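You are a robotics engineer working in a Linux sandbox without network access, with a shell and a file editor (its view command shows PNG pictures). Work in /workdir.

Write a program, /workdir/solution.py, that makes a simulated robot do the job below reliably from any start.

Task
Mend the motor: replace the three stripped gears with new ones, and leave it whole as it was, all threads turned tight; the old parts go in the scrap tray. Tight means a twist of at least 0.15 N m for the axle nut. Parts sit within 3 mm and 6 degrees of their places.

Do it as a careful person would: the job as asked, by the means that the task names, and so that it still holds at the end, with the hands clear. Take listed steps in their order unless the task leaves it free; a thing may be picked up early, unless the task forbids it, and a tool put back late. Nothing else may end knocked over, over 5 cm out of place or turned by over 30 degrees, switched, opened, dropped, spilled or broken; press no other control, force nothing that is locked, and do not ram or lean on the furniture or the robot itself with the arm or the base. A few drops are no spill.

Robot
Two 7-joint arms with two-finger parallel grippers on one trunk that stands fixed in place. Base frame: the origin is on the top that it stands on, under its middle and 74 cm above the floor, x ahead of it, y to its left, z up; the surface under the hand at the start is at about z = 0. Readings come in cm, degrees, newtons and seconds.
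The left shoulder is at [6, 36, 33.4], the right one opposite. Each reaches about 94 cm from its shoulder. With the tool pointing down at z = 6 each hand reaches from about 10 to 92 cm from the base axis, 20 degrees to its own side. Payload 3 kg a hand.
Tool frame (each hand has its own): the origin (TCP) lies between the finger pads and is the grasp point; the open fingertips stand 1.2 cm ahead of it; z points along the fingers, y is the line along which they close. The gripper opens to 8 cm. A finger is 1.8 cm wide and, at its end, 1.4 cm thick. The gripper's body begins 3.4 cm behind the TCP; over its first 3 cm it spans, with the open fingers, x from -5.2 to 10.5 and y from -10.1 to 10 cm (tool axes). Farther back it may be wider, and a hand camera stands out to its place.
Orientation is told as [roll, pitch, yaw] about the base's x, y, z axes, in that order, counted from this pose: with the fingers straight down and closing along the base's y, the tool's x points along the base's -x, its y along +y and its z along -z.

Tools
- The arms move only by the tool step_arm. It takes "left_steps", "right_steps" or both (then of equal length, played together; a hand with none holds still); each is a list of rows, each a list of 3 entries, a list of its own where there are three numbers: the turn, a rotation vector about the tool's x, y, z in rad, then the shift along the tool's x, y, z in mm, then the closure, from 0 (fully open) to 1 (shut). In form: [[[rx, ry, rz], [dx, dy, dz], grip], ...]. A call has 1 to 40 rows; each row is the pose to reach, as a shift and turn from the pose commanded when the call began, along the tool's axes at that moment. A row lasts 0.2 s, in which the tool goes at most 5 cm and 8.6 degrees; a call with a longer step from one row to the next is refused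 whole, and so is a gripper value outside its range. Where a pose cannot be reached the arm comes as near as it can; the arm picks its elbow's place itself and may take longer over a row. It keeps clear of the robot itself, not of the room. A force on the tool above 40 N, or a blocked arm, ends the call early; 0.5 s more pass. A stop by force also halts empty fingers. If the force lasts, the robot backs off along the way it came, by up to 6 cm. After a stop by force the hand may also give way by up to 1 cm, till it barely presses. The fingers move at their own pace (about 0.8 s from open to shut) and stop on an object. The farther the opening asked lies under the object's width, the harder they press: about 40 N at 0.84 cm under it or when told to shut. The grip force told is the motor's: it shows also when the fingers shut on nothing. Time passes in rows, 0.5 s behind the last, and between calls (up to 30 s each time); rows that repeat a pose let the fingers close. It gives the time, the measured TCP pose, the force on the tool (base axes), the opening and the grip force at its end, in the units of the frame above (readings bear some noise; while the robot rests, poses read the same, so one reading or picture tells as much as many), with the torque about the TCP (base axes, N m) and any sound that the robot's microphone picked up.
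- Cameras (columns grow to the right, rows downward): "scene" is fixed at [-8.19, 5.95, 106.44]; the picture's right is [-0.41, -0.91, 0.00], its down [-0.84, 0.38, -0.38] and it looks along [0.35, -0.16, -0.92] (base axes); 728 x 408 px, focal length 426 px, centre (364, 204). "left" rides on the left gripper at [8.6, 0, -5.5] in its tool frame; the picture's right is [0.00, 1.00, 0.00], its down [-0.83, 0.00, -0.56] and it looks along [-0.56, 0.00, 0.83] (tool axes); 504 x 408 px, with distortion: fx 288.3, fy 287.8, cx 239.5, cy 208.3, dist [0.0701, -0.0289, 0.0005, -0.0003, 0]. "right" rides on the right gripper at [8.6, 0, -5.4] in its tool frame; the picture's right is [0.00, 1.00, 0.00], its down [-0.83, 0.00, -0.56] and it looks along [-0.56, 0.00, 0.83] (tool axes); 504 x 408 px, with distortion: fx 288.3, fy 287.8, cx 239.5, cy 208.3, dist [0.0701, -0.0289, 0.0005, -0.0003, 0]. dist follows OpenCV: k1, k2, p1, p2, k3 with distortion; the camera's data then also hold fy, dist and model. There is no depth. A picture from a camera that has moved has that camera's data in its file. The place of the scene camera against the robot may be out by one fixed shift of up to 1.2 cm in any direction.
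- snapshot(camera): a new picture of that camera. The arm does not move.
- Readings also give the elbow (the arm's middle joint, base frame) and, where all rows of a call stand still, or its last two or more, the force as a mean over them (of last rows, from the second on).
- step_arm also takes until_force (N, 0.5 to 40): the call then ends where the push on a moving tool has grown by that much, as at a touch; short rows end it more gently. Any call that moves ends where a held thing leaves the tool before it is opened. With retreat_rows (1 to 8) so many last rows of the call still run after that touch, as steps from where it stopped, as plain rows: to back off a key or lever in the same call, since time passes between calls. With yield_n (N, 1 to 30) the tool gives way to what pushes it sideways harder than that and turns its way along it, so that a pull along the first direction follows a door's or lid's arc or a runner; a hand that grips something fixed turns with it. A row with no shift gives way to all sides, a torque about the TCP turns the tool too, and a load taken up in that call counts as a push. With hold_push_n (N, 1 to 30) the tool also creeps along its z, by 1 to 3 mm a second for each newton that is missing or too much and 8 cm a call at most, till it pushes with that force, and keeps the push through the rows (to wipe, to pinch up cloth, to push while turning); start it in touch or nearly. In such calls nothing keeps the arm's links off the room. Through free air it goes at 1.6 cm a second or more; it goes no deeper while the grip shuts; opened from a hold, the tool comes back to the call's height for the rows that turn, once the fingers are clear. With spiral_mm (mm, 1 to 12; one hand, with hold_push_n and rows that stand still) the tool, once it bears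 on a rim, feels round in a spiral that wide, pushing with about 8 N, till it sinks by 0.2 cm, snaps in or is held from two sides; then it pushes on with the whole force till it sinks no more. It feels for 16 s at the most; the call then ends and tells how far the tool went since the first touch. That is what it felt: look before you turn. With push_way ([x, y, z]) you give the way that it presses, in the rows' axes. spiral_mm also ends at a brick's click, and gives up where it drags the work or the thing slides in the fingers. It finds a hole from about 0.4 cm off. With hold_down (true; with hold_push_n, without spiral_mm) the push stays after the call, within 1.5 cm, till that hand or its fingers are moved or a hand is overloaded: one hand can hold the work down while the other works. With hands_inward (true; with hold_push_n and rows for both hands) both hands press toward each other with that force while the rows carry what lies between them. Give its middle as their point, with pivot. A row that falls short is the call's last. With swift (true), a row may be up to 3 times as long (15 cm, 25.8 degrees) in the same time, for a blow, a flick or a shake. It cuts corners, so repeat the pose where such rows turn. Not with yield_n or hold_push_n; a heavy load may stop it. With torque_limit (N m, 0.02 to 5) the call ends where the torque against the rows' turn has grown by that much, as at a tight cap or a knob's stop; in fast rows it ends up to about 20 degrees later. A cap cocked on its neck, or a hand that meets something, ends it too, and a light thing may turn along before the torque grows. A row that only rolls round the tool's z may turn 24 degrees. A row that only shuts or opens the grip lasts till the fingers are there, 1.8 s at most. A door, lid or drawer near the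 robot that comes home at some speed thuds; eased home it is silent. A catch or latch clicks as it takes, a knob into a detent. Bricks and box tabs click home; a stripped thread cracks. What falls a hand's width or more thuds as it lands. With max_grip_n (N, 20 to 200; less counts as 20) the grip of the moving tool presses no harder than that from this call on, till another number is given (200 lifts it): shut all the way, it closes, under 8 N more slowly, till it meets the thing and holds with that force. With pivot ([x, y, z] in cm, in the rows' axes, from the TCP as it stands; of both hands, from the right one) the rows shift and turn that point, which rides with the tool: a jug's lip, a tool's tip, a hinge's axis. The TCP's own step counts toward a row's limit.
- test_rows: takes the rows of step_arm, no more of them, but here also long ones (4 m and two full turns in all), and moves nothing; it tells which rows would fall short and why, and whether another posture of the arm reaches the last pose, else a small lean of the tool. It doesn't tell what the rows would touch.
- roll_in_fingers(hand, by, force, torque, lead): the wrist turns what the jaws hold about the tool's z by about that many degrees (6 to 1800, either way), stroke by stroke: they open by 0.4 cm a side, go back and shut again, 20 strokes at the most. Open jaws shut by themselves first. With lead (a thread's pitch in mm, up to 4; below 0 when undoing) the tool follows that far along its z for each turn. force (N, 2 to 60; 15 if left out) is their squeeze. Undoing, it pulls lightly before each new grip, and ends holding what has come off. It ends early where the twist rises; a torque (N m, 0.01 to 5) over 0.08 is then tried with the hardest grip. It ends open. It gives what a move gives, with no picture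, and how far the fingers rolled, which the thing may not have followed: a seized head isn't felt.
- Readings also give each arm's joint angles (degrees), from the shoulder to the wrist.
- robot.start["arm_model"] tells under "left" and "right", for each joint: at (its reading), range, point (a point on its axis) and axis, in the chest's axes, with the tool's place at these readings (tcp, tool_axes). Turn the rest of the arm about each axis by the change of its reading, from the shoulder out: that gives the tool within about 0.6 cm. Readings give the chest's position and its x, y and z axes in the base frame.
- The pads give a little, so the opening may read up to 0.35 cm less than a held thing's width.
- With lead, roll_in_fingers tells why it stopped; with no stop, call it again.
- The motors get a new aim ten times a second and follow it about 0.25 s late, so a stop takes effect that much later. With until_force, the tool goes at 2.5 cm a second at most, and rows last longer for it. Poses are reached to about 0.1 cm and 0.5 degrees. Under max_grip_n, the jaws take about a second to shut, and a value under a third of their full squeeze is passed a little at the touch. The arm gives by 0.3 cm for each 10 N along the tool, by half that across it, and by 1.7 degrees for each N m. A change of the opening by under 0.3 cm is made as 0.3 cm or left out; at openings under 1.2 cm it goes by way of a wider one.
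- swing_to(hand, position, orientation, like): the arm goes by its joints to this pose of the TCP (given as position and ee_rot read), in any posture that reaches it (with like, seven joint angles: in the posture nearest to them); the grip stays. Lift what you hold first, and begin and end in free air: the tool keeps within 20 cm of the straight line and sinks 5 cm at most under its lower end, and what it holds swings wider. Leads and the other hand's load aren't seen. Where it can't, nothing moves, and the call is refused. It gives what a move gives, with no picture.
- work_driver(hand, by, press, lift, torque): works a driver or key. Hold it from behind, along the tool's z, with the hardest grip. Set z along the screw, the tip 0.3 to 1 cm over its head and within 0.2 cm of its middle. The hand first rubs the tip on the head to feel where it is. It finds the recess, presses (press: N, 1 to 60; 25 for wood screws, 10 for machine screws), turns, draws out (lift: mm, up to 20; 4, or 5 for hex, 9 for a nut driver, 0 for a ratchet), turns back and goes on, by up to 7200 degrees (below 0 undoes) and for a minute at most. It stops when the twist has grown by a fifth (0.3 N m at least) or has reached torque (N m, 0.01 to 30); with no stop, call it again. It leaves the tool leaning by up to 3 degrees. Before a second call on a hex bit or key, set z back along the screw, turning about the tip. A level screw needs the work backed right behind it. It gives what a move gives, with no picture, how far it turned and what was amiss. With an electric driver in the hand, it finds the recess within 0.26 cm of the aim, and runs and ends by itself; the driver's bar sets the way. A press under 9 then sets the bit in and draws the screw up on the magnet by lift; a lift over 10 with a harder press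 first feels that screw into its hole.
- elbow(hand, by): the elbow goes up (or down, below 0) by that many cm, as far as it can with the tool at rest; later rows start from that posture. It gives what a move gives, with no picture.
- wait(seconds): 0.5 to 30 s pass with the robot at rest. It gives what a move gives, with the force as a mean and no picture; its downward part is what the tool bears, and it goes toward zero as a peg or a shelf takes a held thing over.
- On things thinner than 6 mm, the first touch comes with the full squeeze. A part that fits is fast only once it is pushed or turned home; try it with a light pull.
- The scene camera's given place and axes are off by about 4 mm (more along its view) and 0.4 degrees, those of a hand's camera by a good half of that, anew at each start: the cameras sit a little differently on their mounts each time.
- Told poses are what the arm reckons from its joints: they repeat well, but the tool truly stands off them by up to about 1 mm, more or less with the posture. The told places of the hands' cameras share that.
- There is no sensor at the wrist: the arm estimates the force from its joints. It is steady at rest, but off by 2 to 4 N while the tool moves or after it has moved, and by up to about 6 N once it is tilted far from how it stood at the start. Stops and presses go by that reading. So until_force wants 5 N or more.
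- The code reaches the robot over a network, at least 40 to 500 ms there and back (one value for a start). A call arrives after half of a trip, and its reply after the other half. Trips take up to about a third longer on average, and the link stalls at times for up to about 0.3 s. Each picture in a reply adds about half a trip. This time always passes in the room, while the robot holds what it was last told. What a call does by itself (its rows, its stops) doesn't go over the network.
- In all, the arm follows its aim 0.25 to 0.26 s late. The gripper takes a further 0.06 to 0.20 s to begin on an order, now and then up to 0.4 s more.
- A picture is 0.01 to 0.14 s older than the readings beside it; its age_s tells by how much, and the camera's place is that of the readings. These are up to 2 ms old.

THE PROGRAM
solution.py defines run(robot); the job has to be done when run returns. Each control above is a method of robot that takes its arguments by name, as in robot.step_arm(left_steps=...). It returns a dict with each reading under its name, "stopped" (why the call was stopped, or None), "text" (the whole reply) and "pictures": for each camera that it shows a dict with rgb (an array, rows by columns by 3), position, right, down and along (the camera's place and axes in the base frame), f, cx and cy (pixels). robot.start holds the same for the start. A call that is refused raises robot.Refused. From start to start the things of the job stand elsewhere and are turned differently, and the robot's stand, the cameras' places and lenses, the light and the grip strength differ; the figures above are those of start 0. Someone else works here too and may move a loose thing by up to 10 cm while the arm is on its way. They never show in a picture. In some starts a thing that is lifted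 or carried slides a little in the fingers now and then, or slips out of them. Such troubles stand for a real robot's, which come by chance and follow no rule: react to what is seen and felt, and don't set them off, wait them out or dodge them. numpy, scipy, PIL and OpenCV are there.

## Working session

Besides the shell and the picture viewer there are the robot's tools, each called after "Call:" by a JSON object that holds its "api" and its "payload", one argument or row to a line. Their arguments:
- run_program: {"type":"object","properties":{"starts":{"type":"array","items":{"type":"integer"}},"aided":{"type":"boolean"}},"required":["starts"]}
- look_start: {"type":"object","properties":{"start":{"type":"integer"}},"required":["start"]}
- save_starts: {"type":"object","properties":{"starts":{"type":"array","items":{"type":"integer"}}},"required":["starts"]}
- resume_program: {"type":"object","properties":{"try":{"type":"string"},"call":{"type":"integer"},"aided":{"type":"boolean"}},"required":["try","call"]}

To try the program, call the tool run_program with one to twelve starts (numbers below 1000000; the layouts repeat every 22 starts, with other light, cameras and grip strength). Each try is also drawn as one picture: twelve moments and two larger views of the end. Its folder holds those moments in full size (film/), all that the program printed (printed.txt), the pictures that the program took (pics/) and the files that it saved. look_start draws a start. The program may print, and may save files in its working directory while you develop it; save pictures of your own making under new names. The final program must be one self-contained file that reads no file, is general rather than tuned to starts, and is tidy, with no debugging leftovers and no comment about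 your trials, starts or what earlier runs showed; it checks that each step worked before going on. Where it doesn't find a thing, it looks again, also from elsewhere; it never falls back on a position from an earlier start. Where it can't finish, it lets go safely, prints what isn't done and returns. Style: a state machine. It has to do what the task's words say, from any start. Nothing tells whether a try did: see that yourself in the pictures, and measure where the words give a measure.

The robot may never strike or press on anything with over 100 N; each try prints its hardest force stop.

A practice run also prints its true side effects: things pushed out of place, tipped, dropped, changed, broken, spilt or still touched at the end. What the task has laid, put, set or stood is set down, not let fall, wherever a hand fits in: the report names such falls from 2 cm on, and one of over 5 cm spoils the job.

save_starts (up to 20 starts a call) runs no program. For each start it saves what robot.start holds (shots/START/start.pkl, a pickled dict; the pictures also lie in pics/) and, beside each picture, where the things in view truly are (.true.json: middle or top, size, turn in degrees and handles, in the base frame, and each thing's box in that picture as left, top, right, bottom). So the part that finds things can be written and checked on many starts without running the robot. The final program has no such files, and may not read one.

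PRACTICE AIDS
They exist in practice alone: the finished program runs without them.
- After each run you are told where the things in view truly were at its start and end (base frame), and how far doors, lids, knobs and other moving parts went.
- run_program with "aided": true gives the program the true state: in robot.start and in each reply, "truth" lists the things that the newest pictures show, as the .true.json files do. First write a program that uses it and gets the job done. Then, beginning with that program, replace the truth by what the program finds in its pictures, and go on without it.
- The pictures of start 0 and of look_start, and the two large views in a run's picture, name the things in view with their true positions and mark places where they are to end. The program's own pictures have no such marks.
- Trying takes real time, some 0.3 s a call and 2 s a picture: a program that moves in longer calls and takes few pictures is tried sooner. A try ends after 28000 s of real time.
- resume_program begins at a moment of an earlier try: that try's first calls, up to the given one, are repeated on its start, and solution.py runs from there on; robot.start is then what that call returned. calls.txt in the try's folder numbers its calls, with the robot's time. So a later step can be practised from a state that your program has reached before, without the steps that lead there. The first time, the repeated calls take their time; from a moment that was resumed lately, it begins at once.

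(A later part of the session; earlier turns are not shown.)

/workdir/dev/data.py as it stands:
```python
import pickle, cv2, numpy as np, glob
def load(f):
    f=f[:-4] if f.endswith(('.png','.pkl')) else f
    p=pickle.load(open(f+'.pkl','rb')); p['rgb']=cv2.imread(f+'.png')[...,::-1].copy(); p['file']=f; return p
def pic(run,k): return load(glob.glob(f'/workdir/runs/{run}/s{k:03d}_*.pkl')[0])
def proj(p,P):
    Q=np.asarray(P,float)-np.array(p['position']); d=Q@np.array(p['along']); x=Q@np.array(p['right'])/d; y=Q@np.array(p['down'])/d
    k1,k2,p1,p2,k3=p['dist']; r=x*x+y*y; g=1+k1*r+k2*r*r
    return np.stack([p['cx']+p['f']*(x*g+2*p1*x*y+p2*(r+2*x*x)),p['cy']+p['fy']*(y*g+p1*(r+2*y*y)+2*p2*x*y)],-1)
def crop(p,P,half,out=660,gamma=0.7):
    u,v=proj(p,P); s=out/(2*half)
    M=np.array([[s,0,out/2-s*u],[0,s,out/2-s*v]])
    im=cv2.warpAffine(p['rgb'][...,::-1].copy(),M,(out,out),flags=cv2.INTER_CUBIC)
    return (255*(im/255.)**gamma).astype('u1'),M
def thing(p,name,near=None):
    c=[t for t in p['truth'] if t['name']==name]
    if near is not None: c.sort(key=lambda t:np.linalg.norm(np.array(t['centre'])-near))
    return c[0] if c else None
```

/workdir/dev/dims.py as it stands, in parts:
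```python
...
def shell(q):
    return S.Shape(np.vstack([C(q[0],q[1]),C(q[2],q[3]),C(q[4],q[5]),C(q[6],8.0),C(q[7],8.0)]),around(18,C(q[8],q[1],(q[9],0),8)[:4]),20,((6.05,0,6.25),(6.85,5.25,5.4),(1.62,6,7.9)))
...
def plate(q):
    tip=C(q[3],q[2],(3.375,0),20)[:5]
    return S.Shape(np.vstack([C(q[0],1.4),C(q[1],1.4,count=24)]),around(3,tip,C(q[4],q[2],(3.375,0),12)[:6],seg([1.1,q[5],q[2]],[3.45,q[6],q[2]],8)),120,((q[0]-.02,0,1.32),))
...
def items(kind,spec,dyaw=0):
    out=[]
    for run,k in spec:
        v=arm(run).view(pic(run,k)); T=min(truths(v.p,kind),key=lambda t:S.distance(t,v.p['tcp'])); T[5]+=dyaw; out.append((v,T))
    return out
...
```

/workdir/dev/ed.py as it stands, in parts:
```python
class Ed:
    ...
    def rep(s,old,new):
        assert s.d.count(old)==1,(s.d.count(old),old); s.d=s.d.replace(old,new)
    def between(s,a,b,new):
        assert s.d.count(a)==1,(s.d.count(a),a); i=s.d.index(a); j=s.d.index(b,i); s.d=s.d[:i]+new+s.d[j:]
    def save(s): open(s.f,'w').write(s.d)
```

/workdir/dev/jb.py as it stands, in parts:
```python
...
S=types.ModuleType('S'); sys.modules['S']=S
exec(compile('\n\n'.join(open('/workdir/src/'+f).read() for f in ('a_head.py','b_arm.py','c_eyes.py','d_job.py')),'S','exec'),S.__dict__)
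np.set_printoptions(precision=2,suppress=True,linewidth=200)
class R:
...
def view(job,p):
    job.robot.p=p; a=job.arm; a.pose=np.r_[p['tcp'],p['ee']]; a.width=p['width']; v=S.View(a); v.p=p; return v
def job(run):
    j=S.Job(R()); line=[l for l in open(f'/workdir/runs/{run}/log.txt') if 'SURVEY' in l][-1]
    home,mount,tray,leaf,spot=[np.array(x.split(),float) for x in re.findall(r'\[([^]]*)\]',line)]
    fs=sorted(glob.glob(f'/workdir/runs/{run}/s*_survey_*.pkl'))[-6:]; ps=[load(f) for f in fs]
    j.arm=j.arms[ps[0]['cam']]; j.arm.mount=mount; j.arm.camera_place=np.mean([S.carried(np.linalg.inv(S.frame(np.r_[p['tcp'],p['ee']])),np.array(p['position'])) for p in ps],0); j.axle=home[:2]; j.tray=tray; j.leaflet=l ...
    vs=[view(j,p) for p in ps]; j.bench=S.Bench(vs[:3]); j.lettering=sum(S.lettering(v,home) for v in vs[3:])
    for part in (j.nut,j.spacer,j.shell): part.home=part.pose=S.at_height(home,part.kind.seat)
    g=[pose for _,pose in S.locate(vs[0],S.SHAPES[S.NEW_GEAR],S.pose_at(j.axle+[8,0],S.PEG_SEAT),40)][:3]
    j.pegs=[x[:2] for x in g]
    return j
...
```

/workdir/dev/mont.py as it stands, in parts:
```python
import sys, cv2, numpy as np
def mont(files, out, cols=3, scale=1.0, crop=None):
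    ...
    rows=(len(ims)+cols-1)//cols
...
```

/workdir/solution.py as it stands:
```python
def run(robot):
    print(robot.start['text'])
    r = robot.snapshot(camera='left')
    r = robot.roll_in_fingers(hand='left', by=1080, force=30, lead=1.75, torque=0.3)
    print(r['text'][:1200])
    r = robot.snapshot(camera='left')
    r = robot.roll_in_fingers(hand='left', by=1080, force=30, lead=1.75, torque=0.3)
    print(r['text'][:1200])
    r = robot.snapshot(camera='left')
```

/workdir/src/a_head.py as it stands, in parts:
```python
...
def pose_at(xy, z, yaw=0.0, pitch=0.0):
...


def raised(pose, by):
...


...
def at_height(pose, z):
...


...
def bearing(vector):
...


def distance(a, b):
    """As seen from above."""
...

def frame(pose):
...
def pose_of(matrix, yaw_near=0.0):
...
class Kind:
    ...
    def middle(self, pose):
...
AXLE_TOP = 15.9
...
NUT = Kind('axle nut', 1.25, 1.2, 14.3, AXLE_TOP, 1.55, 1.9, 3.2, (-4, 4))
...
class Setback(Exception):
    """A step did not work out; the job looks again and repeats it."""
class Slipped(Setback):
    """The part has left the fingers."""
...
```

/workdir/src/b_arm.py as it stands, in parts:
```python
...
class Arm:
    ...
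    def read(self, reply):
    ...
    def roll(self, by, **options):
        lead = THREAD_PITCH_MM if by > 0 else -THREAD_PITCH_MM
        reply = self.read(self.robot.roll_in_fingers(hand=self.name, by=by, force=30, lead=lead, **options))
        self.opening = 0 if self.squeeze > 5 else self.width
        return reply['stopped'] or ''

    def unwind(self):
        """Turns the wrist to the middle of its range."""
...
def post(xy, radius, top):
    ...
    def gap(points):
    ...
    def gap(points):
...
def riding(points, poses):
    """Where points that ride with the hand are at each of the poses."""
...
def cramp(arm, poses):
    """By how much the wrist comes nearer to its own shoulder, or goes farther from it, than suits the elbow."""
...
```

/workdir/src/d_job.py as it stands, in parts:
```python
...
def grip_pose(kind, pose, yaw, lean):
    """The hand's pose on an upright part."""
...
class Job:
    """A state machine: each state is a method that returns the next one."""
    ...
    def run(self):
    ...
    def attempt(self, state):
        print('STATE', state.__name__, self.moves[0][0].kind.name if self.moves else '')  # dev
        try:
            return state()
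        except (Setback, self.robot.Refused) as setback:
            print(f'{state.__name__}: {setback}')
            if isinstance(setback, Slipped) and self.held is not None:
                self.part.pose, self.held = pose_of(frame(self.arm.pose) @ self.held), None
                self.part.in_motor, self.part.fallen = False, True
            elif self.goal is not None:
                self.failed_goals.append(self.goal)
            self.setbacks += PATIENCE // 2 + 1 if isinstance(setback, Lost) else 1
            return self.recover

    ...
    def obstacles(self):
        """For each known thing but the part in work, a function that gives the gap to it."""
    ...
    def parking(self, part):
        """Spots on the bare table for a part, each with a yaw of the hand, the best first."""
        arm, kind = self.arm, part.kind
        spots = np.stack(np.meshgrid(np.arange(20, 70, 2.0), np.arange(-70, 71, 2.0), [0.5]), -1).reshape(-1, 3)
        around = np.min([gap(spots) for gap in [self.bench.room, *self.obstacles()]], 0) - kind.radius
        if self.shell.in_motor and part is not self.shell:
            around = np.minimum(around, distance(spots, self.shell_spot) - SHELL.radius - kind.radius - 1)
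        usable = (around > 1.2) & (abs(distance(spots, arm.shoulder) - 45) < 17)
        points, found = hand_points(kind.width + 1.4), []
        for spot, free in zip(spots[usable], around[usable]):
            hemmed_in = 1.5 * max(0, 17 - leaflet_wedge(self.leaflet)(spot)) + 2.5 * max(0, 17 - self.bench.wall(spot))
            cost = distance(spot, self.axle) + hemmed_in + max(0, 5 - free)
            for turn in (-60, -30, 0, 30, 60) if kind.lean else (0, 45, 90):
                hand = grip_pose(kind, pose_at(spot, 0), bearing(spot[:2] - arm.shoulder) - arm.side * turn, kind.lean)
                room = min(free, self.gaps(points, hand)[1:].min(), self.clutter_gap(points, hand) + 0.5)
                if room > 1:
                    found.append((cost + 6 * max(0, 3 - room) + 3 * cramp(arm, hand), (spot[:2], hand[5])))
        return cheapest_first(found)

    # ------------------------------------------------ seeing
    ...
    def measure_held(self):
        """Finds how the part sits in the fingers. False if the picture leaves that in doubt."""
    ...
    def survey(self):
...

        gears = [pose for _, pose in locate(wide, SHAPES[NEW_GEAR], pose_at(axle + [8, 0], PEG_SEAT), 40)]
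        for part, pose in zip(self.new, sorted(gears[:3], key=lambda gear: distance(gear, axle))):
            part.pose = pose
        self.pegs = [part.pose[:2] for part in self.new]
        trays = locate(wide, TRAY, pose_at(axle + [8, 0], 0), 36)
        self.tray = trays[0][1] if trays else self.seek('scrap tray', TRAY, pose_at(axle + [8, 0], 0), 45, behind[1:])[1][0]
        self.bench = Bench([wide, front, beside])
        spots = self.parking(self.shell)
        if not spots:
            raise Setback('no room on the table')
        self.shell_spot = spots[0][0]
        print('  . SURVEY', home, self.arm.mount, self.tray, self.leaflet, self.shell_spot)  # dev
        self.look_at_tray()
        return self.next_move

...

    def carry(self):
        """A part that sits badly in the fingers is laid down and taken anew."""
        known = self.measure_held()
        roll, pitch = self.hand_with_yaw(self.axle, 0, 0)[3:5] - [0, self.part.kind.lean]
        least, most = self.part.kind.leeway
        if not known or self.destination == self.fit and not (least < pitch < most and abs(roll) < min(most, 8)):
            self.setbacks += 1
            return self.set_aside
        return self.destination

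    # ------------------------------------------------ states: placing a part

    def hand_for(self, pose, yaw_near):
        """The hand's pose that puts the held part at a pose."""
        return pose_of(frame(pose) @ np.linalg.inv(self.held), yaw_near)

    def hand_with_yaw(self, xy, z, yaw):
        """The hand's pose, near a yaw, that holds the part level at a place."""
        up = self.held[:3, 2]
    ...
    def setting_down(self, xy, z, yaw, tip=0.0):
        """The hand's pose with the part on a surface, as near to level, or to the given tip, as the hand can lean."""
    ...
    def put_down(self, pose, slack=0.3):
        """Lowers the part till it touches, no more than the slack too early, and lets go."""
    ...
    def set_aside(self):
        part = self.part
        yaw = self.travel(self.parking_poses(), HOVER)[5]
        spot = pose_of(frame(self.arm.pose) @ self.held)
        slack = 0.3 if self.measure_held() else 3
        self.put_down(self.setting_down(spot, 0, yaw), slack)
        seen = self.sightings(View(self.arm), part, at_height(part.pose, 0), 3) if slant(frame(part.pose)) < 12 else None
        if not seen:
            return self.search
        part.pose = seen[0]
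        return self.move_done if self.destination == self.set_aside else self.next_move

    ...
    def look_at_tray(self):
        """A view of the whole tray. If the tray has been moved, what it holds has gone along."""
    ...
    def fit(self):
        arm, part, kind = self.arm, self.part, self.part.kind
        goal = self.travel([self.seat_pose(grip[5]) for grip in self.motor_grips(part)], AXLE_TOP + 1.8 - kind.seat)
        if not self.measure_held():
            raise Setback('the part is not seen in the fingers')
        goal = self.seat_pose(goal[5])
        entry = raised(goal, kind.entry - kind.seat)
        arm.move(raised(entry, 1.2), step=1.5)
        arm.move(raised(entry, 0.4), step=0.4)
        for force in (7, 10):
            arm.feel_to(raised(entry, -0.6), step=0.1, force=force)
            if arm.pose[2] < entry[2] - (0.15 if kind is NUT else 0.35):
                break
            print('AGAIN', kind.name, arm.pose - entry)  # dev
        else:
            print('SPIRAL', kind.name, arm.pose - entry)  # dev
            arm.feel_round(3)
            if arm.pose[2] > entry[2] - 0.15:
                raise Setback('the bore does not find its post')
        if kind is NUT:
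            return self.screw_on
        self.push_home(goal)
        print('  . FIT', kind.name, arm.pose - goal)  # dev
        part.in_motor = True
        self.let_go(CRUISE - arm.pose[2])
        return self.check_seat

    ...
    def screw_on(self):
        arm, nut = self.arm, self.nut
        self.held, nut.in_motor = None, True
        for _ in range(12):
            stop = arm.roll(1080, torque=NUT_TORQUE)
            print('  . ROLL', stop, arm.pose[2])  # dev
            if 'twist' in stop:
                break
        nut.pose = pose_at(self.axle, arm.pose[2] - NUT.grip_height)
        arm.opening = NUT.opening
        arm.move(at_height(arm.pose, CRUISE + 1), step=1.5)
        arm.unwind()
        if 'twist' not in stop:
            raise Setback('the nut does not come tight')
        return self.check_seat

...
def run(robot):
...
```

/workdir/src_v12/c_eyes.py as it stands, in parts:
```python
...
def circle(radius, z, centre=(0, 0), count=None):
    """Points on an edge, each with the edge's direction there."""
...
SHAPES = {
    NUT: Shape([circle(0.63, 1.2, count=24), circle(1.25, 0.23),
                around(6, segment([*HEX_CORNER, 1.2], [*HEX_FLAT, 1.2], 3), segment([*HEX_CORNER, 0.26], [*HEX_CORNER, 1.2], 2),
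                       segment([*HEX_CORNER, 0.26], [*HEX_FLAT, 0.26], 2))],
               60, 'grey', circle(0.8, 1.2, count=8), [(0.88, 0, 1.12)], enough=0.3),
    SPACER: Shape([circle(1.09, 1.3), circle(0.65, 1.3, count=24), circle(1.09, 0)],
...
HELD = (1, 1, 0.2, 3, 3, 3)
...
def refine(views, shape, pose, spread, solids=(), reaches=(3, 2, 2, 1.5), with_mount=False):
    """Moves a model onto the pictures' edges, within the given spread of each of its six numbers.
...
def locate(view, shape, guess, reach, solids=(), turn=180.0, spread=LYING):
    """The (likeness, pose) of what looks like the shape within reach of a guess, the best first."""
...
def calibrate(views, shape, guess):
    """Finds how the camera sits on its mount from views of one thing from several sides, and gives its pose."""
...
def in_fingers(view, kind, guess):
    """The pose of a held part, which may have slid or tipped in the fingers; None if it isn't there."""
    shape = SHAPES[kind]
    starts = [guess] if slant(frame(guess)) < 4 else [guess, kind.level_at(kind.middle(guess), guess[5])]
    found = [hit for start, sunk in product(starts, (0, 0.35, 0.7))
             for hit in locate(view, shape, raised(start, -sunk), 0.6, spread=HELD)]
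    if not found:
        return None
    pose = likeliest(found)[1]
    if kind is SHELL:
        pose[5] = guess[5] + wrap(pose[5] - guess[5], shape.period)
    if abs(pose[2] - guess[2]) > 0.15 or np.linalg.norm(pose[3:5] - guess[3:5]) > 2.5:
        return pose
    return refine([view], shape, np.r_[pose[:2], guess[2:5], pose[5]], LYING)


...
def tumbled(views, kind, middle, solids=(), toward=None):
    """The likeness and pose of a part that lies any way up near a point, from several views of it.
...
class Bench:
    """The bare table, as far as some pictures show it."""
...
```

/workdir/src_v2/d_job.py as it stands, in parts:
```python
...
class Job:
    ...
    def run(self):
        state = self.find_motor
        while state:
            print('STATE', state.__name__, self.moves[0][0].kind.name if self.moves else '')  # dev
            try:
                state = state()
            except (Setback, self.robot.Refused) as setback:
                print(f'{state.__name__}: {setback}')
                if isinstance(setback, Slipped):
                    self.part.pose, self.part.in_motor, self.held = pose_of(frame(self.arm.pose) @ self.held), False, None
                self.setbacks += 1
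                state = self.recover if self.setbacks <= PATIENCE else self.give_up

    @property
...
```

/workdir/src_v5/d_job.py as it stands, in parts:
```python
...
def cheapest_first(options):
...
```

```bash
cd /workdir && cat > dev/fj.py <<'EOF'
"""offline Job from the pictures of a final-build run"""
import sys, json; sys.path.insert(0,'/workdir/dev')
from jb import *
def fpic(run,n,cam='left'):
    p=json.load(open(f'/workdir/runs/{run}/pics/{n:03d}_{cam}.json')); p['rgb']=cv2.imread(f'/workdir/runs/{run}/pics/{n:03d}_{cam}.png')[...,::-1].copy(); return p
def cam(p):
    M=np.eye(4); M[:3,:3]=np.transpose([p[k] for k in ('right','down','along')]); U,_,V=np.linalg.svd(M[:3,:3]); M[:3,:3]=U@V; M[:3,3]=p['position']; return M
def fjob(run):
    st=pickle.load(open(f'/workdir/shots/{run.split("start")[1]}/start.pkl','rb')); r=R(); r.start=st; j=S.Job(r)
    rel=np.linalg.inv(cam(st['pictures']['left']))@S.frame(j.arm.pose)
    def v(n,width=8.0):
        p=fpic(run,n); h=S.pose_of(cam(p)@rel); p['tcp'],p['ee'],p['width']=h[:3],h[3:],width; return view(j,p)
    ns=sorted(int(f.split('/')[-1][:3]) for f in glob.glob(f'/workdir/runs/{run}/pics/*_left.png'))[1:]
    vs=[v(n) for n in ns[:7]]
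    j.axle=S.locate(vs[0],S.CLOSED_MOTOR,S.pose_at([24,0],5),30)[0][1][:2]
    wide,front,beside=vs[1:4]; close=vs[4:7]
    home=S.calibrate(close,S.CLOSED_MOTOR,S.pose_at(j.axle,5.0)); home=S.refine([*close,wide],S.CLOSED_MOTOR,home,S.LYING,with_mount=True)
    j.axle=home[:2]; j.bench=S.Bench([wide,front,beside])
    j.leaflet=S.locate(front,S.LEAFLET,S.pose_at(j.axle+[20,0],0),14,turn=27)[0][1]
    j.tray=S.locate(wide,S.TRAY,S.pose_at(j.axle+[8,0],0),36)[0][1]
    g=[pose for _,pose in S.locate(wide,S.SHAPES[S.NEW_GEAR],S.pose_at(j.axle+[8,0],S.PEG_SEAT),40)][:3]; j.pegs=[x[:2] for x in g]
    for part in (j.nut,j.spacer,j.shell): part.home=part.pose=S.at_height(home,part.kind.seat)
    return j,v,ns
if __name__=='__main__':
    j,v,ns=fjob('045_start408'); print(j.axle,j.arm.mount,ns[-5:])
    w=v(393,3.3); print('table',S.locate(w,S.SHAPES[S.NUT],S.pose_at(S.pose_of(w.hand),0),12), S.pose_of(w.hand))
    held=S.frame(np.array([0,0,-1.55,0,0,0.]))
    for n in (400,405):
        w=v(n,1.83); guess=S.pose_of(w.hand@held)
        for sunk in (0,.35,.7):
            print(n,sunk,[(round(s,2),S.pose_of(np.linalg.inv(w.hand)@S.frame(p))) for s,p in S.locate(w,S.SHAPES[S.NUT],S.raised(guess,-sunk),0.6,spread=S.HELD)])
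        seen=S.in_fingers(w,S.NUT,guess)
        if seen is None: print('tumbled',end=' '); sc,seen=S.tumbled([w],S.NUT,S.NUT.middle(guess)); print(sc)
        held=np.linalg.inv(w.hand)@S.frame(seen); print(n,S.pose_of(w.hand),S.pose_of(held))
EOF
python3 dev/fj.py
```

```text
[14.88  1.88] [ 0.22 -0.06  0.13  0.03  0.01  0.03] [381, 389, 393, 400, 405]
table [(np.float64(0.5955150485152717), array([39.84, 32.01, -0.  ,  0.  ,  0.  ,  7.49]))] [ 40.06  31.87   7.46  -0.26   0.13 -51.65]
400 0 [(np.float64(0.6), array([-0.05, -0.15, -1.55,  0.18,  0.24, -0.03]))]
400 0.35 [(np.float64(0.6), array([-0.02, -0.15, -1.56,  0.19,  0.05, -0.19]))]
400 0.7 []
400 [ 39.96  32.04   6.56  -0.09   0.21 -52.58] [-0.04 -0.16 -1.55  0.    0.   -0.2 ]
405 0 [(np.float64(0.51), array([-0.12, -0.15, -1.5 ,  0.02,  0.53, -0.87]))]
405 0.35 [(np.float64(0.5), array([-0.09, -0.15, -1.52,  0.19,  0.37, -0.42]))]
405 0.7 []
405 [  15.07    1.77   19.35   -0.22    0.14 -119.92] [-0.04 -0.15 -1.55  0.    0.   -0.76]
```

```bash
cd /workdir && awk '{print $4}' runs/045_start410/calls.txt | uniq -c | tail -22; cat > dev/t71.py <<'EOF'
from fj import *
j,v,ns=fjob('045_start410'); print(j.axle,j.leaflet,j.bench.far_edge,j.tray)
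j.shell_spot=j.parking(j.shell)[0][0]
for part in (j.nut,j.spacer,j.shell,j.plate):
    j.moves=[(part,j.set_aside)]; part.in_motor=False; part.pose=None
    sp=j.parking(part); spot,yaw=sp[0]; part.pose=S.pose_at(spot,0); print(part.kind.name,spot,yaw,len(sp))
for spot,yaw in sp[:60]:
    h=S.grip_pose(S.PLATE,S.pose_at(spot,0),yaw,40); w=S.riding(S.WRIST[None],h[None])[0,0]
    print(spot,round(yaw),round(yaw-S.bearing(spot-j.arm.shoulder)),w,round(S.cramp(j.arm,h),1),round(float(np.hypot(S.distance(w,j.arm.shoulder)-8.8,w[2]-33.4)),1))
EOF
cd dev && python3 t71.py
```

```text
      1 test_rows
      4 step_arm
      1 test_rows
      3 step_arm
      1 snapshot
      1 elbow
      1 test_rows
      1 step_arm
      1 snapshot
      1 elbow
      1 snapshot
      1 elbow
      1 step_arm
      1 swing_to
      4 snapshot
      1 step_arm
      1 swing_to
      4 snapshot
      1 step_arm
      1 swing_to
      4 snapshot
      4 step_arm
[14.83 -7.97] [34.21 -4.31  0.    0.03 -0.07  0.49] 73.0 [22.8  16.26 -0.   -0.01 -0.   86.61]
axle nut [56. 40.] 4.573921259900861 158
spacer [52. 48.] -30.379126011368342 117
hub shell [46. 30.] -53.53076560994813 75Traceback (most recent call last):
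  File "/workdir/dev/t71.py", line 6, in <module>
    sp=j.parking(part); spot,yaw=sp[0]; part.pose=S.pose_at(spot,0); print(part.kind.name,spot,yaw,len(sp))
                                 ~~^^^
IndexError: list index out of range
```

```bash
cd /workdir/dev && cat > t72.py <<'EOF'
from fj import *
j,v,ns=fjob('045_start410')
im=np.zeros((110*6,200*6,3),'u1'); room=cv2.resize((j.bench.map>0).astype('u1'),None,fx=6,fy=6,interpolation=0); im[room>0]=(90,140,90)
def px(p): return int((p[1]+100)*6),int((p[0]+10)*6)
j.shell_spot=j.parking(j.shell)[0][0]
j.moves=[(j.plate,j.set_aside)]
for s,y in j.parking(j.plate): cv2.circle(im,px(s),3,(0,255,255),-1)
for part in (j.nut,j.spacer,j.shell):
    j.moves=[(part,j.set_aside)]; part.in_motor=False; part.pose=None
    sp=j.parking(part); spot,yaw=sp[0]; part.pose=S.pose_at(spot,0); cv2.circle(im,px(spot),int(part.kind.radius*6),(255,0,0),2)
cv2.circle(im,px(j.axle),42,(0,0,255),2); cv2.circle(im,px([6,36]),60,(255,255,255),2)
cv2.imwrite('/tmp/a.png',im[:, 200:][::-1, ::-1])
EOF
python3 t72.py; cd ..; python3 dev/mont.py /tmp/m.png 2 1.0 runs/045_start410/pics/000_scene.png runs/045_start410/pics/023_left.png; ls runs/045_start410/pics/*.png | head -12
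```

```text
runs/045_start410/pics/000_left.png
runs/045_start410/pics/000_right.png
runs/045_start410/pics/000_scene.png
runs/045_start410/pics/007_left.png
runs/045_start410/pics/011_left.png
runs/045_start410/pics/016_left.png
runs/045_start410/pics/020_left.png
runs/045_start410/pics/025_left.png
runs/045_start410/pics/031_left.png
runs/045_start410/pics/036_left.png
runs/045_start410/pics/041_left.png
runs/045_start410/pics/058_left.png[ WARN:0@0.043] global loadsave.cpp:275 findDecoder imread_('runs/045_start410/pics/023_left.png'): can't open/read file: check file path/integrity
Traceback (most recent call last):
  File "/workdir/dev/mont.py", line 15, in <module>
    mont(sys.argv[4:],sys.argv[1],int(sys.argv[2]),float(sys.argv[3]))
    ~~~~^^^^^^^^^^^^^^^^^^^^^^^^^^^^^^^^^^^^^^^^^^^^^^^^^^^^^^^^^^^^^^
  File "/workdir/dev/mont.py", line 6, in mont
    h=max(i.shape[0] for i in ims); w=max(i.shape[1] for i in ims)
  File "/workdir/dev/mont.py", line 6, in <genexpr>
    h=max(i.shape[0] for i in ims); w=max(i.shape[1] for i in ims)
          ^^^^^^^
AttributeError: 'NoneType' object has no attribute 'shape'
```

View /tmp/a.png

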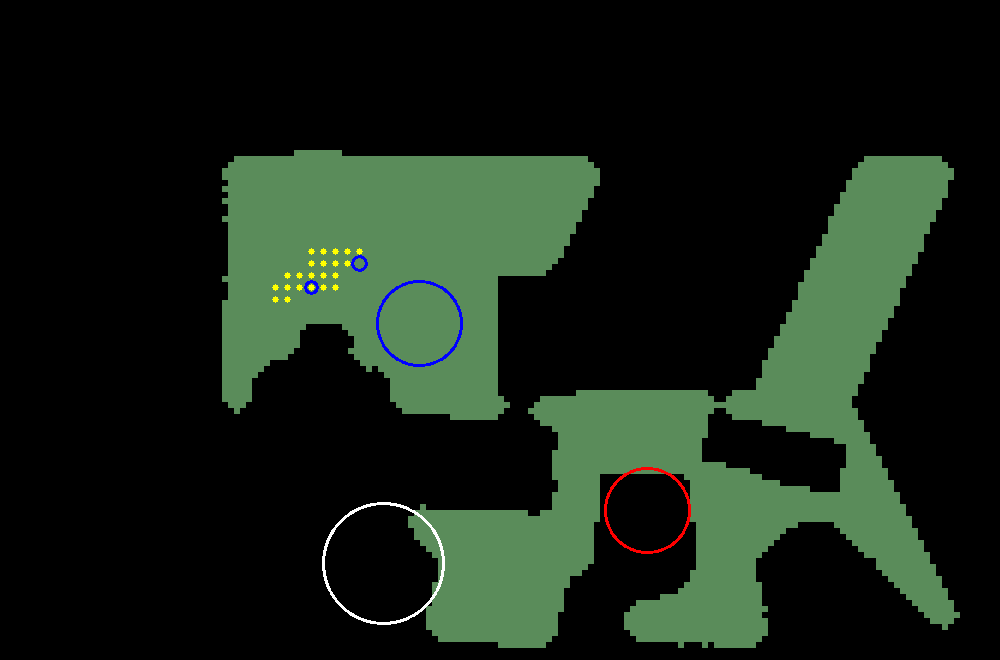

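View runs/045_start410/film.png

```text
The path runs/045_start410/film.png is not an absolute path, it should start with `/`. Maybe you meant /runs/045_start410/film.png?
```

```bash
cd /workdir && cat dev/ed.py && grep -n "shell_spot" src/*.py dev/devwrap.py
```

```text
class Ed:
    def __init__(s,f): s.f='/workdir/src/'+f; s.d=open(s.f).read()
    def rep(s,old,new):
        assert s.d.count(old)==1,(s.d.count(old),old); s.d=s.d.replace(old,new)
    def between(s,a,b,new):
        assert s.d.count(a)==1,(s.d.count(a),a); i=s.d.index(a); j=s.d.index(b,i); s.d=s.d[:i]+new+s.d[j:]
    def save(s): open(s.f,'w').write(s.d)
src/d_job.py:48:        self.axle = self.leaflet = self.tray = self.pegs = self.bench = self.lettering = self.shell_spot = None
src/d_job.py:269:            around = np.minimum(around, distance(spots, self.shell_spot) - SHELL.radius - kind.radius - 1)
src/d_job.py:436:        self.shell_spot = spots[0][0]
src/d_job.py:437:        print('  . SURVEY', home, self.arm.mount, self.tray, self.leaflet, self.shell_spot)  # dev
src/d_job.py:460:        if self.shell_spot is None:
src/d_job.py:836:        return self.search if self.shell_spot is not None and self.moves and not self.part.in_motor else self.next_move
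dev/devwrap.py:19:            spot = self.shell_spot + rng.uniform(-4, 4, 2) + [4, 0]
```

```bash
cd /workdir && cat > /tmp/e.py <<'EOF'
import sys; sys.path.insert(0,'/workdir/dev')
from ed import Ed
e=Ed('d_job.py')
e.rep("""self.bench = self.lettering = self.shell_spot = None
""","""self.bench = self.lettering = None
        self.surveyed = False
        self.kept = {}          # the spots on the table that are kept free for parts still to come
""")
e.rep("""            if isinstance(setback, Slipped) and self.held is not None:
                self.part.pose, self.held = pose_of(frame(self.arm.pose) @ self.held), None
                self.part.in_motor, self.part.fallen = False, True
""","""            if isinstance(setback, Slipped):
                self.part.in_motor = False
            if isinstance(setback, Slipped) and self.held is not None:
                self.part.pose, self.part.fallen, self.held = pose_of(frame(self.arm.pose) @ self.held), True, None
""")
e.between("        around = np.min([gap(spots)","        usable =","""        kept = [post(spot, other.kind.radius + 1, 1) for other, spot in self.kept.items() if other is not part]
        around = np.min([gap(spots) for gap in [self.bench.room, *self.obstacles(), *kept]], 0) - kind.radius
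""")
e.rep("kept = [post(spot, other.kind.radius + 1, 1) for","kept = [post(spot, other.kind.radius + 1, AXLE_TOP) for")
e.rep("cost = distance(spot, self.axle) + hemmed_in + max(0, 5 - free)","cost = distance(spot, self.kept.get(part, self.axle)) + hemmed_in + max(0, 5 - free)")
e.rep("for turn in (-60, -30, 0, 30, 60) if kind.lean","for turn in range(-90, 91, 30) if kind.lean")
e.rep("""                    found.append((cost + 6 * max(0, 3 - room) + 3 * cramp(arm, hand), (spot[:2], hand[5])))
        return cheapest_first(found)
""","""                    strain = 3 * cramp(arm, hand) + 25 * (kind.lean and abs(turn) > 60)
                    found.append((cost + 6 * max(0, 3 - room) + strain, (spot[:2], hand[5])))
        return cheapest_first(found)

    def keep_spots(self):
        \"\"\"Chooses where the two big parts will lie, so that the small ones are not put in their way.\"\"\"
        self.kept = {}
        for part in (self.shell, self.plate):
            spots = self.parking(part)
            if not spots:
                raise Setback('no room on the table')
            self.kept[part] = part.pose = pose_at(spots[0][0], 0)
        self.shell.pose, self.plate.pose = self.shell.home, None
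""")
e.between("        spots = self.parking(self.shell)\n","        self.look_at_tray()\n        return self.next_move","""        self.keep_spots()
        self.surveyed = True
        print('  . SURVEY', home, self.arm.mount, self.tray, self.leaflet, self.kept[self.shell][:2])  # dev
""")
e.rep("        if self.shell_spot is None:\n","        if not self.surveyed:\n")
e.rep("if self.shell_spot is not None and self.moves","if self.surveyed and self.moves")
e.rep("""        self.put_down(self.setting_down(spot, 0, yaw), slack)
""","""        self.put_down(self.setting_down(spot, 0, yaw), slack)
        self.kept.pop(part, None)
""")
e.between("    def carry(self):","    # ------------------------------------------------ states: placing","""    def well_held(self):
        \"\"\"Whether the part can be fitted as it sits in the fingers. The nut must lie on the axis that the hand rolls about.\"\"\"
        kind = self.part.kind
        roll, pitch = self.hand_with_yaw(self.axle, 0, 0)[3:5] - [0, kind.lean]
        least, most = kind.leeway
        centred = kind is not NUT or distance(self.held[:3, 3], [0, 0]) < 0.3
        return least < pitch < most and abs(roll) < min(most, 8) and centred

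    def carry(self):
        \"\"\"A part that sits badly in the fingers is laid down and taken anew.\"\"\"
        if not self.measure_held() or self.destination == self.fit and not self.well_held():
            self.setbacks += 1
            return self.set_aside
        return self.destination

""")
e.rep("""        if not self.measure_held():
            raise Setback('the part is not seen in the fingers')
""","""        if not (self.measure_held() and self.well_held()):
            raise Setback('the part is not seen to sit well in the fingers')
""")
e.rep("""        self.held, nut.in_motor = None, True
        for _ in range(12):""","""        self.held, nut.in_motor, nut.pose = None, True, pose_at(self.axle, AXLE_TOP)
        for _ in range(12):""")
e.save()
e=Ed('b_arm.py')
e.rep("""        self.opening = 0 if self.squeeze > 5 else self.width
""","""        self.opening = 0 if self.squeeze > 5 else self.width
        if self.width < 0.6:
            raise Slipped('the fingers have shut on nothing')
""")
e.save()
e=Ed('c_eyes.py')
e.rep('''    """The pose of a held part, which may have slid or tipped in the fingers; None if it isn't there."""
''','''    """The pose of a held part, which may have slid or tipped in the fingers; None if it isn't there.
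    Of poses that fit about equally well, the one that asks for the least slide is taken."""
''')
e.rep("""    found = [hit for start, sunk in product(starts, (0, 0.35, 0.7))
             for hit in locate(view, shape, raised(start, -sunk), 0.6, spread=HELD)]
""","""    found = [(score - 0.2 * np.linalg.norm(kind.middle(pose) - kind.middle(guess)), pose)
             for start, sunk in product(starts, (0, 0.35, 0.7))
             for score, pose in locate(view, shape, raised(start, -sunk), 0.6, spread=HELD)]
""")
e.save()
EOF
python3 /tmp/e.py && sed -i 's/j.shell_spot=spot/j.shell_spot=spot; j.surveyed=True/' dev/jb.py && cat > dev/t67.py <<'EOF'
import sys,os; sys.path.insert(0,'/workdir/dev')
from jb import *
from multiprocessing import Pool
def f(run):
    if run.startswith('045'):
        from fj import fjob; j=fjob(run)[0]
    else: j=job(run)
    out=[]; m=np.array([0,round(j.axle[1])]); j.keep_spots(); k=[(p[:2]-m).astype(int).tolist() for p in j.kept.values()]
    for part in (j.nut,j.spacer,j.shell,j.plate):
        j.moves=[(part,j.set_aside)]; part.in_motor=False; part.pose=None
        sp=j.parking(part); spot,yaw=sp[0]; part.pose=S.pose_at(spot,0); j.kept.pop(part,None)
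        out.append((spot-m).astype(int).tolist()+[len(sp)]+([round(j.arm.side*(S.bearing(spot-j.arm.shoulder)-yaw))] if part is j.plate else []))
    return f"{run} L{int(run.split('start')[1])%22} {j.arm.name[0]} m{m[1]} e{j.bench.far_edge:.0f} {k} {out}".replace(', ',',')
if __name__=='__main__':
    with Pool(6) as p:
        for l in p.imap(f,sys.argv[1:]): print(l)
EOF
nproc; runs=$(ls runs | grep -E '^04[1-3]_' | awk -Fstart '{l=$2%22; if(!(l in s)){s[l]=1; print}}'); OMP_NUM_THREADS=1 python3 dev/t67.py $runs 045_start410 045_start408
```

```text
2
041_start275 L11 l m2 e73 [[48,38],[54,54]] [[42,28,80],[58,44,79],[48,38,31],[54,54,62,-30]]
041_start281 L17 l m-8 e73 [[40,34],[54,40]] [[26,8,143],[56,50,136],[40,34,56],[54,40,67,-60]]
041_start285 L21 l m-8 e73 [[48,40],[56,54]] [[60,42,53],[58,46,27],[48,40,60],[56,54,57,-60]]
041_start286 L0 l m-8 e73 [[48,38],[54,54]] [[40,30,93],[44,28,89],[50,38,99],[54,54,78,-60]]
041_start287 L1 l m-8 e73 [[48,38],[54,54]] [[40,30,85],[58,44,82],[48,38,45],[54,54,72,-60]]
041_start288 L2 l m-8 e73 [[48,38],[54,54]] [[58,44,80],[60,38,53],[48,38,75],[54,54,67,-60]]
041_start289 L3 l m2 e74 [[38,32],[52,42]] [[28,-14,170],[30,-22,159],[38,32,93],[52,42,251,-30]]
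041_start290 L4 l m2 e73 [[48,38],[56,54]] [[42,28,70],[58,44,64],[48,38,34],[56,54,74,-60]]
041_start291 L5 l m-8 e73 [[42,34],[54,44]] [[52,56,110],[58,54,86],[42,34,18],[54,44,44,-60]]
041_start292 L6 l m-8 e73 [[42,32],[54,42]] [[54,54,140],[56,34,107],[42,32,42],[54,42,57,-60]]
041_start293 L7 l m-8 e73 [[48,38],[54,54]] [[36,30,85],[38,34,78],[48,40,81],[54,54,71,-60]]
041_start294 L8 l m2 e73 [[48,38],[54,54]] [[58,44,67],[60,40,41],[48,38,43],[54,54,61,-30]]
042_start296 L10 r m12 e73 [[42,-32],[54,-40]] [[54,-30,106],[58,-50,82],[42,-32,9],[54,-40,20,-60]]
042_start298 L12 l m2 e73 [[48,38],[54,54]] [[40,30,74],[58,44,73],[48,38,35],[54,54,60,-30]]
042_start299 L13 l m-8 e73 [[42,34],[54,44]] [[52,56,117],[58,54,92],[42,34,23],[54,44,45,-60]]
042_start300 L14 l m-8 e73 [[46,38],[56,52]] [[58,42,69],[52,60,39],[46,38,40],[56,50,37,-60]]
042_start301 L15 l m2 e73 [[42,34],[56,42]] [[56,52,111],[50,48,71],[42,34,25],[56,42,44,-60]]
042_start302 L16 l m-8 e73 [[40,32],[54,40]] [[56,50,143],[52,56,101],[40,32,37],[54,38,60,-60]]
042_start304 L18 l m-8 e74 [[42,34],[56,42]] [[48,44,139],[54,54,130],[42,34,37],[56,42,67,-60]]
042_start305 L19 l m-8 e73 [[48,38],[54,54]] [[26,8,88],[38,32,84],[48,38,106],[54,54,83,-60]]
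042_start306 L20 l m2 e73 [[46,36],[56,50]] [[56,40,75],[52,58,55],[44,36,34],[56,48,43,-60]]
045_start410 L14 l m-8 e73 [[48,38],[54,54]] [[58,44,74],[60,40,47],[48,38,43],[54,54,66,-60]]
045_start408 L12 l m2 e73 [[48,38],[54,54]] [[40,30,84],[58,44,79],[48,38,37],[54,54,61,-30]]
```

```bash
cd /workdir && sed -i "s/_survey_\*.pkl'))\[-6:\]/_survey_*.pkl'))[-7:-1]/" dev/jb.py && runs=$(ls runs | grep -E '^04[1-3]_' | awk -Fstart '{l=$2%22; if(!(l in s)){s[l]=1; print}}'); OMP_NUM_THREADS=1 python3 dev/t67.py $runs | cut -c5-
```

```text
start275 L11 l m2 e73 [[48,38],[54,54]] [[42,28,81],[58,44,79],[48,38,31],[54,54,61,-30]]
start281 L17 l m-8 e73 [[40,34],[54,40]] [[26,8,143],[56,50,138],[40,34,42],[54,40,68,-60]]
start285 L21 l m-8 e73 [[48,40],[56,54]] [[40,32,55],[60,42,53],[48,40,28],[56,54,71,-60]]
start286 L0 l m-8 e73 [[48,38],[54,54]] [[38,32,98],[44,28,90],[50,38,99],[54,54,78,-60]]
start287 L1 l m-8 e73 [[40,32],[54,40]] [[56,50,144],[52,56,103],[40,32,34],[54,38,61,-60]]
start288 L2 l m-8 e73 [[48,38],[54,54]] [[36,32,96],[40,30,81],[48,38,99],[54,54,83,-60]]
start289 L3 l m2 e73 [[38,32],[28,-8]] [[30,-20,236],[50,42,221],[38,32,170],[28,-8,152,30]]
start290 L4 l m2 e73 [[48,38],[56,54]] [[40,30,71],[58,44,64],[48,38,34],[56,54,74,-60]]
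start291 L5 l m-8 e73 [[42,34],[54,44]] [[52,56,110],[58,54,86],[42,34,18],[54,44,44,-60]]
start292 L6 l m-8 e73 [[42,32],[54,42]] [[24,10,142],[54,54,133],[42,32,42],[54,42,76,-60]]
start293 L7 l m-8 e73 [[48,40],[56,54]] [[36,30,69],[38,34,60],[48,40,84],[56,54,71,-60]]
start294 L8 l m2 e73 [[48,38],[54,54]] [[58,44,67],[60,40,41],[48,38,43],[54,54,61,-30]]
start296 L10 r m12 e73 [[40,-32],[54,-40]] [[52,-30,110],[58,-50,89],[40,-32,30],[54,-40,28,-60]]
start298 L12 l m2 e73 [[48,38],[54,54]] [[40,30,74],[58,44,73],[48,38,35],[54,54,59,-30]]
start299 L13 l m-8 e73 [[42,34],[54,44]] [[52,56,117],[58,54,92],[42,34,23],[54,44,45,-60]]
start300 L14 l m-8 e73 [[46,38],[56,52]] [[58,42,69],[52,60,39],[46,38,40],[56,50,37,-60]]
start301 L15 l m2 e73 [[42,34],[56,42]] [[56,52,113],[50,48,73],[42,34,25],[56,42,46,-60]]
start302 L16 l m-8 e73 [[38,32],[52,40]] [[56,50,160],[52,56,117],[38,32,33],[54,38,82,-60]]
start304 L18 l m-8 e74 [[42,34],[56,42]] [[48,44,139],[54,54,130],[42,34,37],[56,42,67,-60]]
start305 L19 l m-8 e73 [[48,38],[54,54]] [[26,8,89],[38,32,84],[48,38,106],[54,54,83,-60]]
start306 L20 l m2 e73 [[46,36],[56,50]] [[56,40,75],[52,58,55],[44,36,34],[56,48,43,-60]]
```

```bash
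cd /workdir && cp -r src src_v13 && ./build.sh final && cp solution.py dev/final_v13.py && python3 -c "import ast;ast.parse(open('solution.py').read())" && grep -c "" solution.py && grep -n "# dev" solution.py | wc -l; cat build.sh
```

```text
1773
0
#!/bin/bash
# usage: build.sh dev|final
cd /workdir
python - $1 <<'P'
import sys
files=['src/a_head.py','src/b_arm.py','src/c_eyes.py','src/d_job.py']+(['dev/devwrap.py'] if sys.argv[1]=='dev' else [])
text='\n\n\n'.join(open(f).read().strip('\n') for f in files)+'\n'
if sys.argv[1]=='final': text=''.join(l for l in text.splitlines(True) if not l.rstrip().endswith('# dev'))
open('/workdir/solution.py','w').write(text)
P
python -m py_compile solution.py
```

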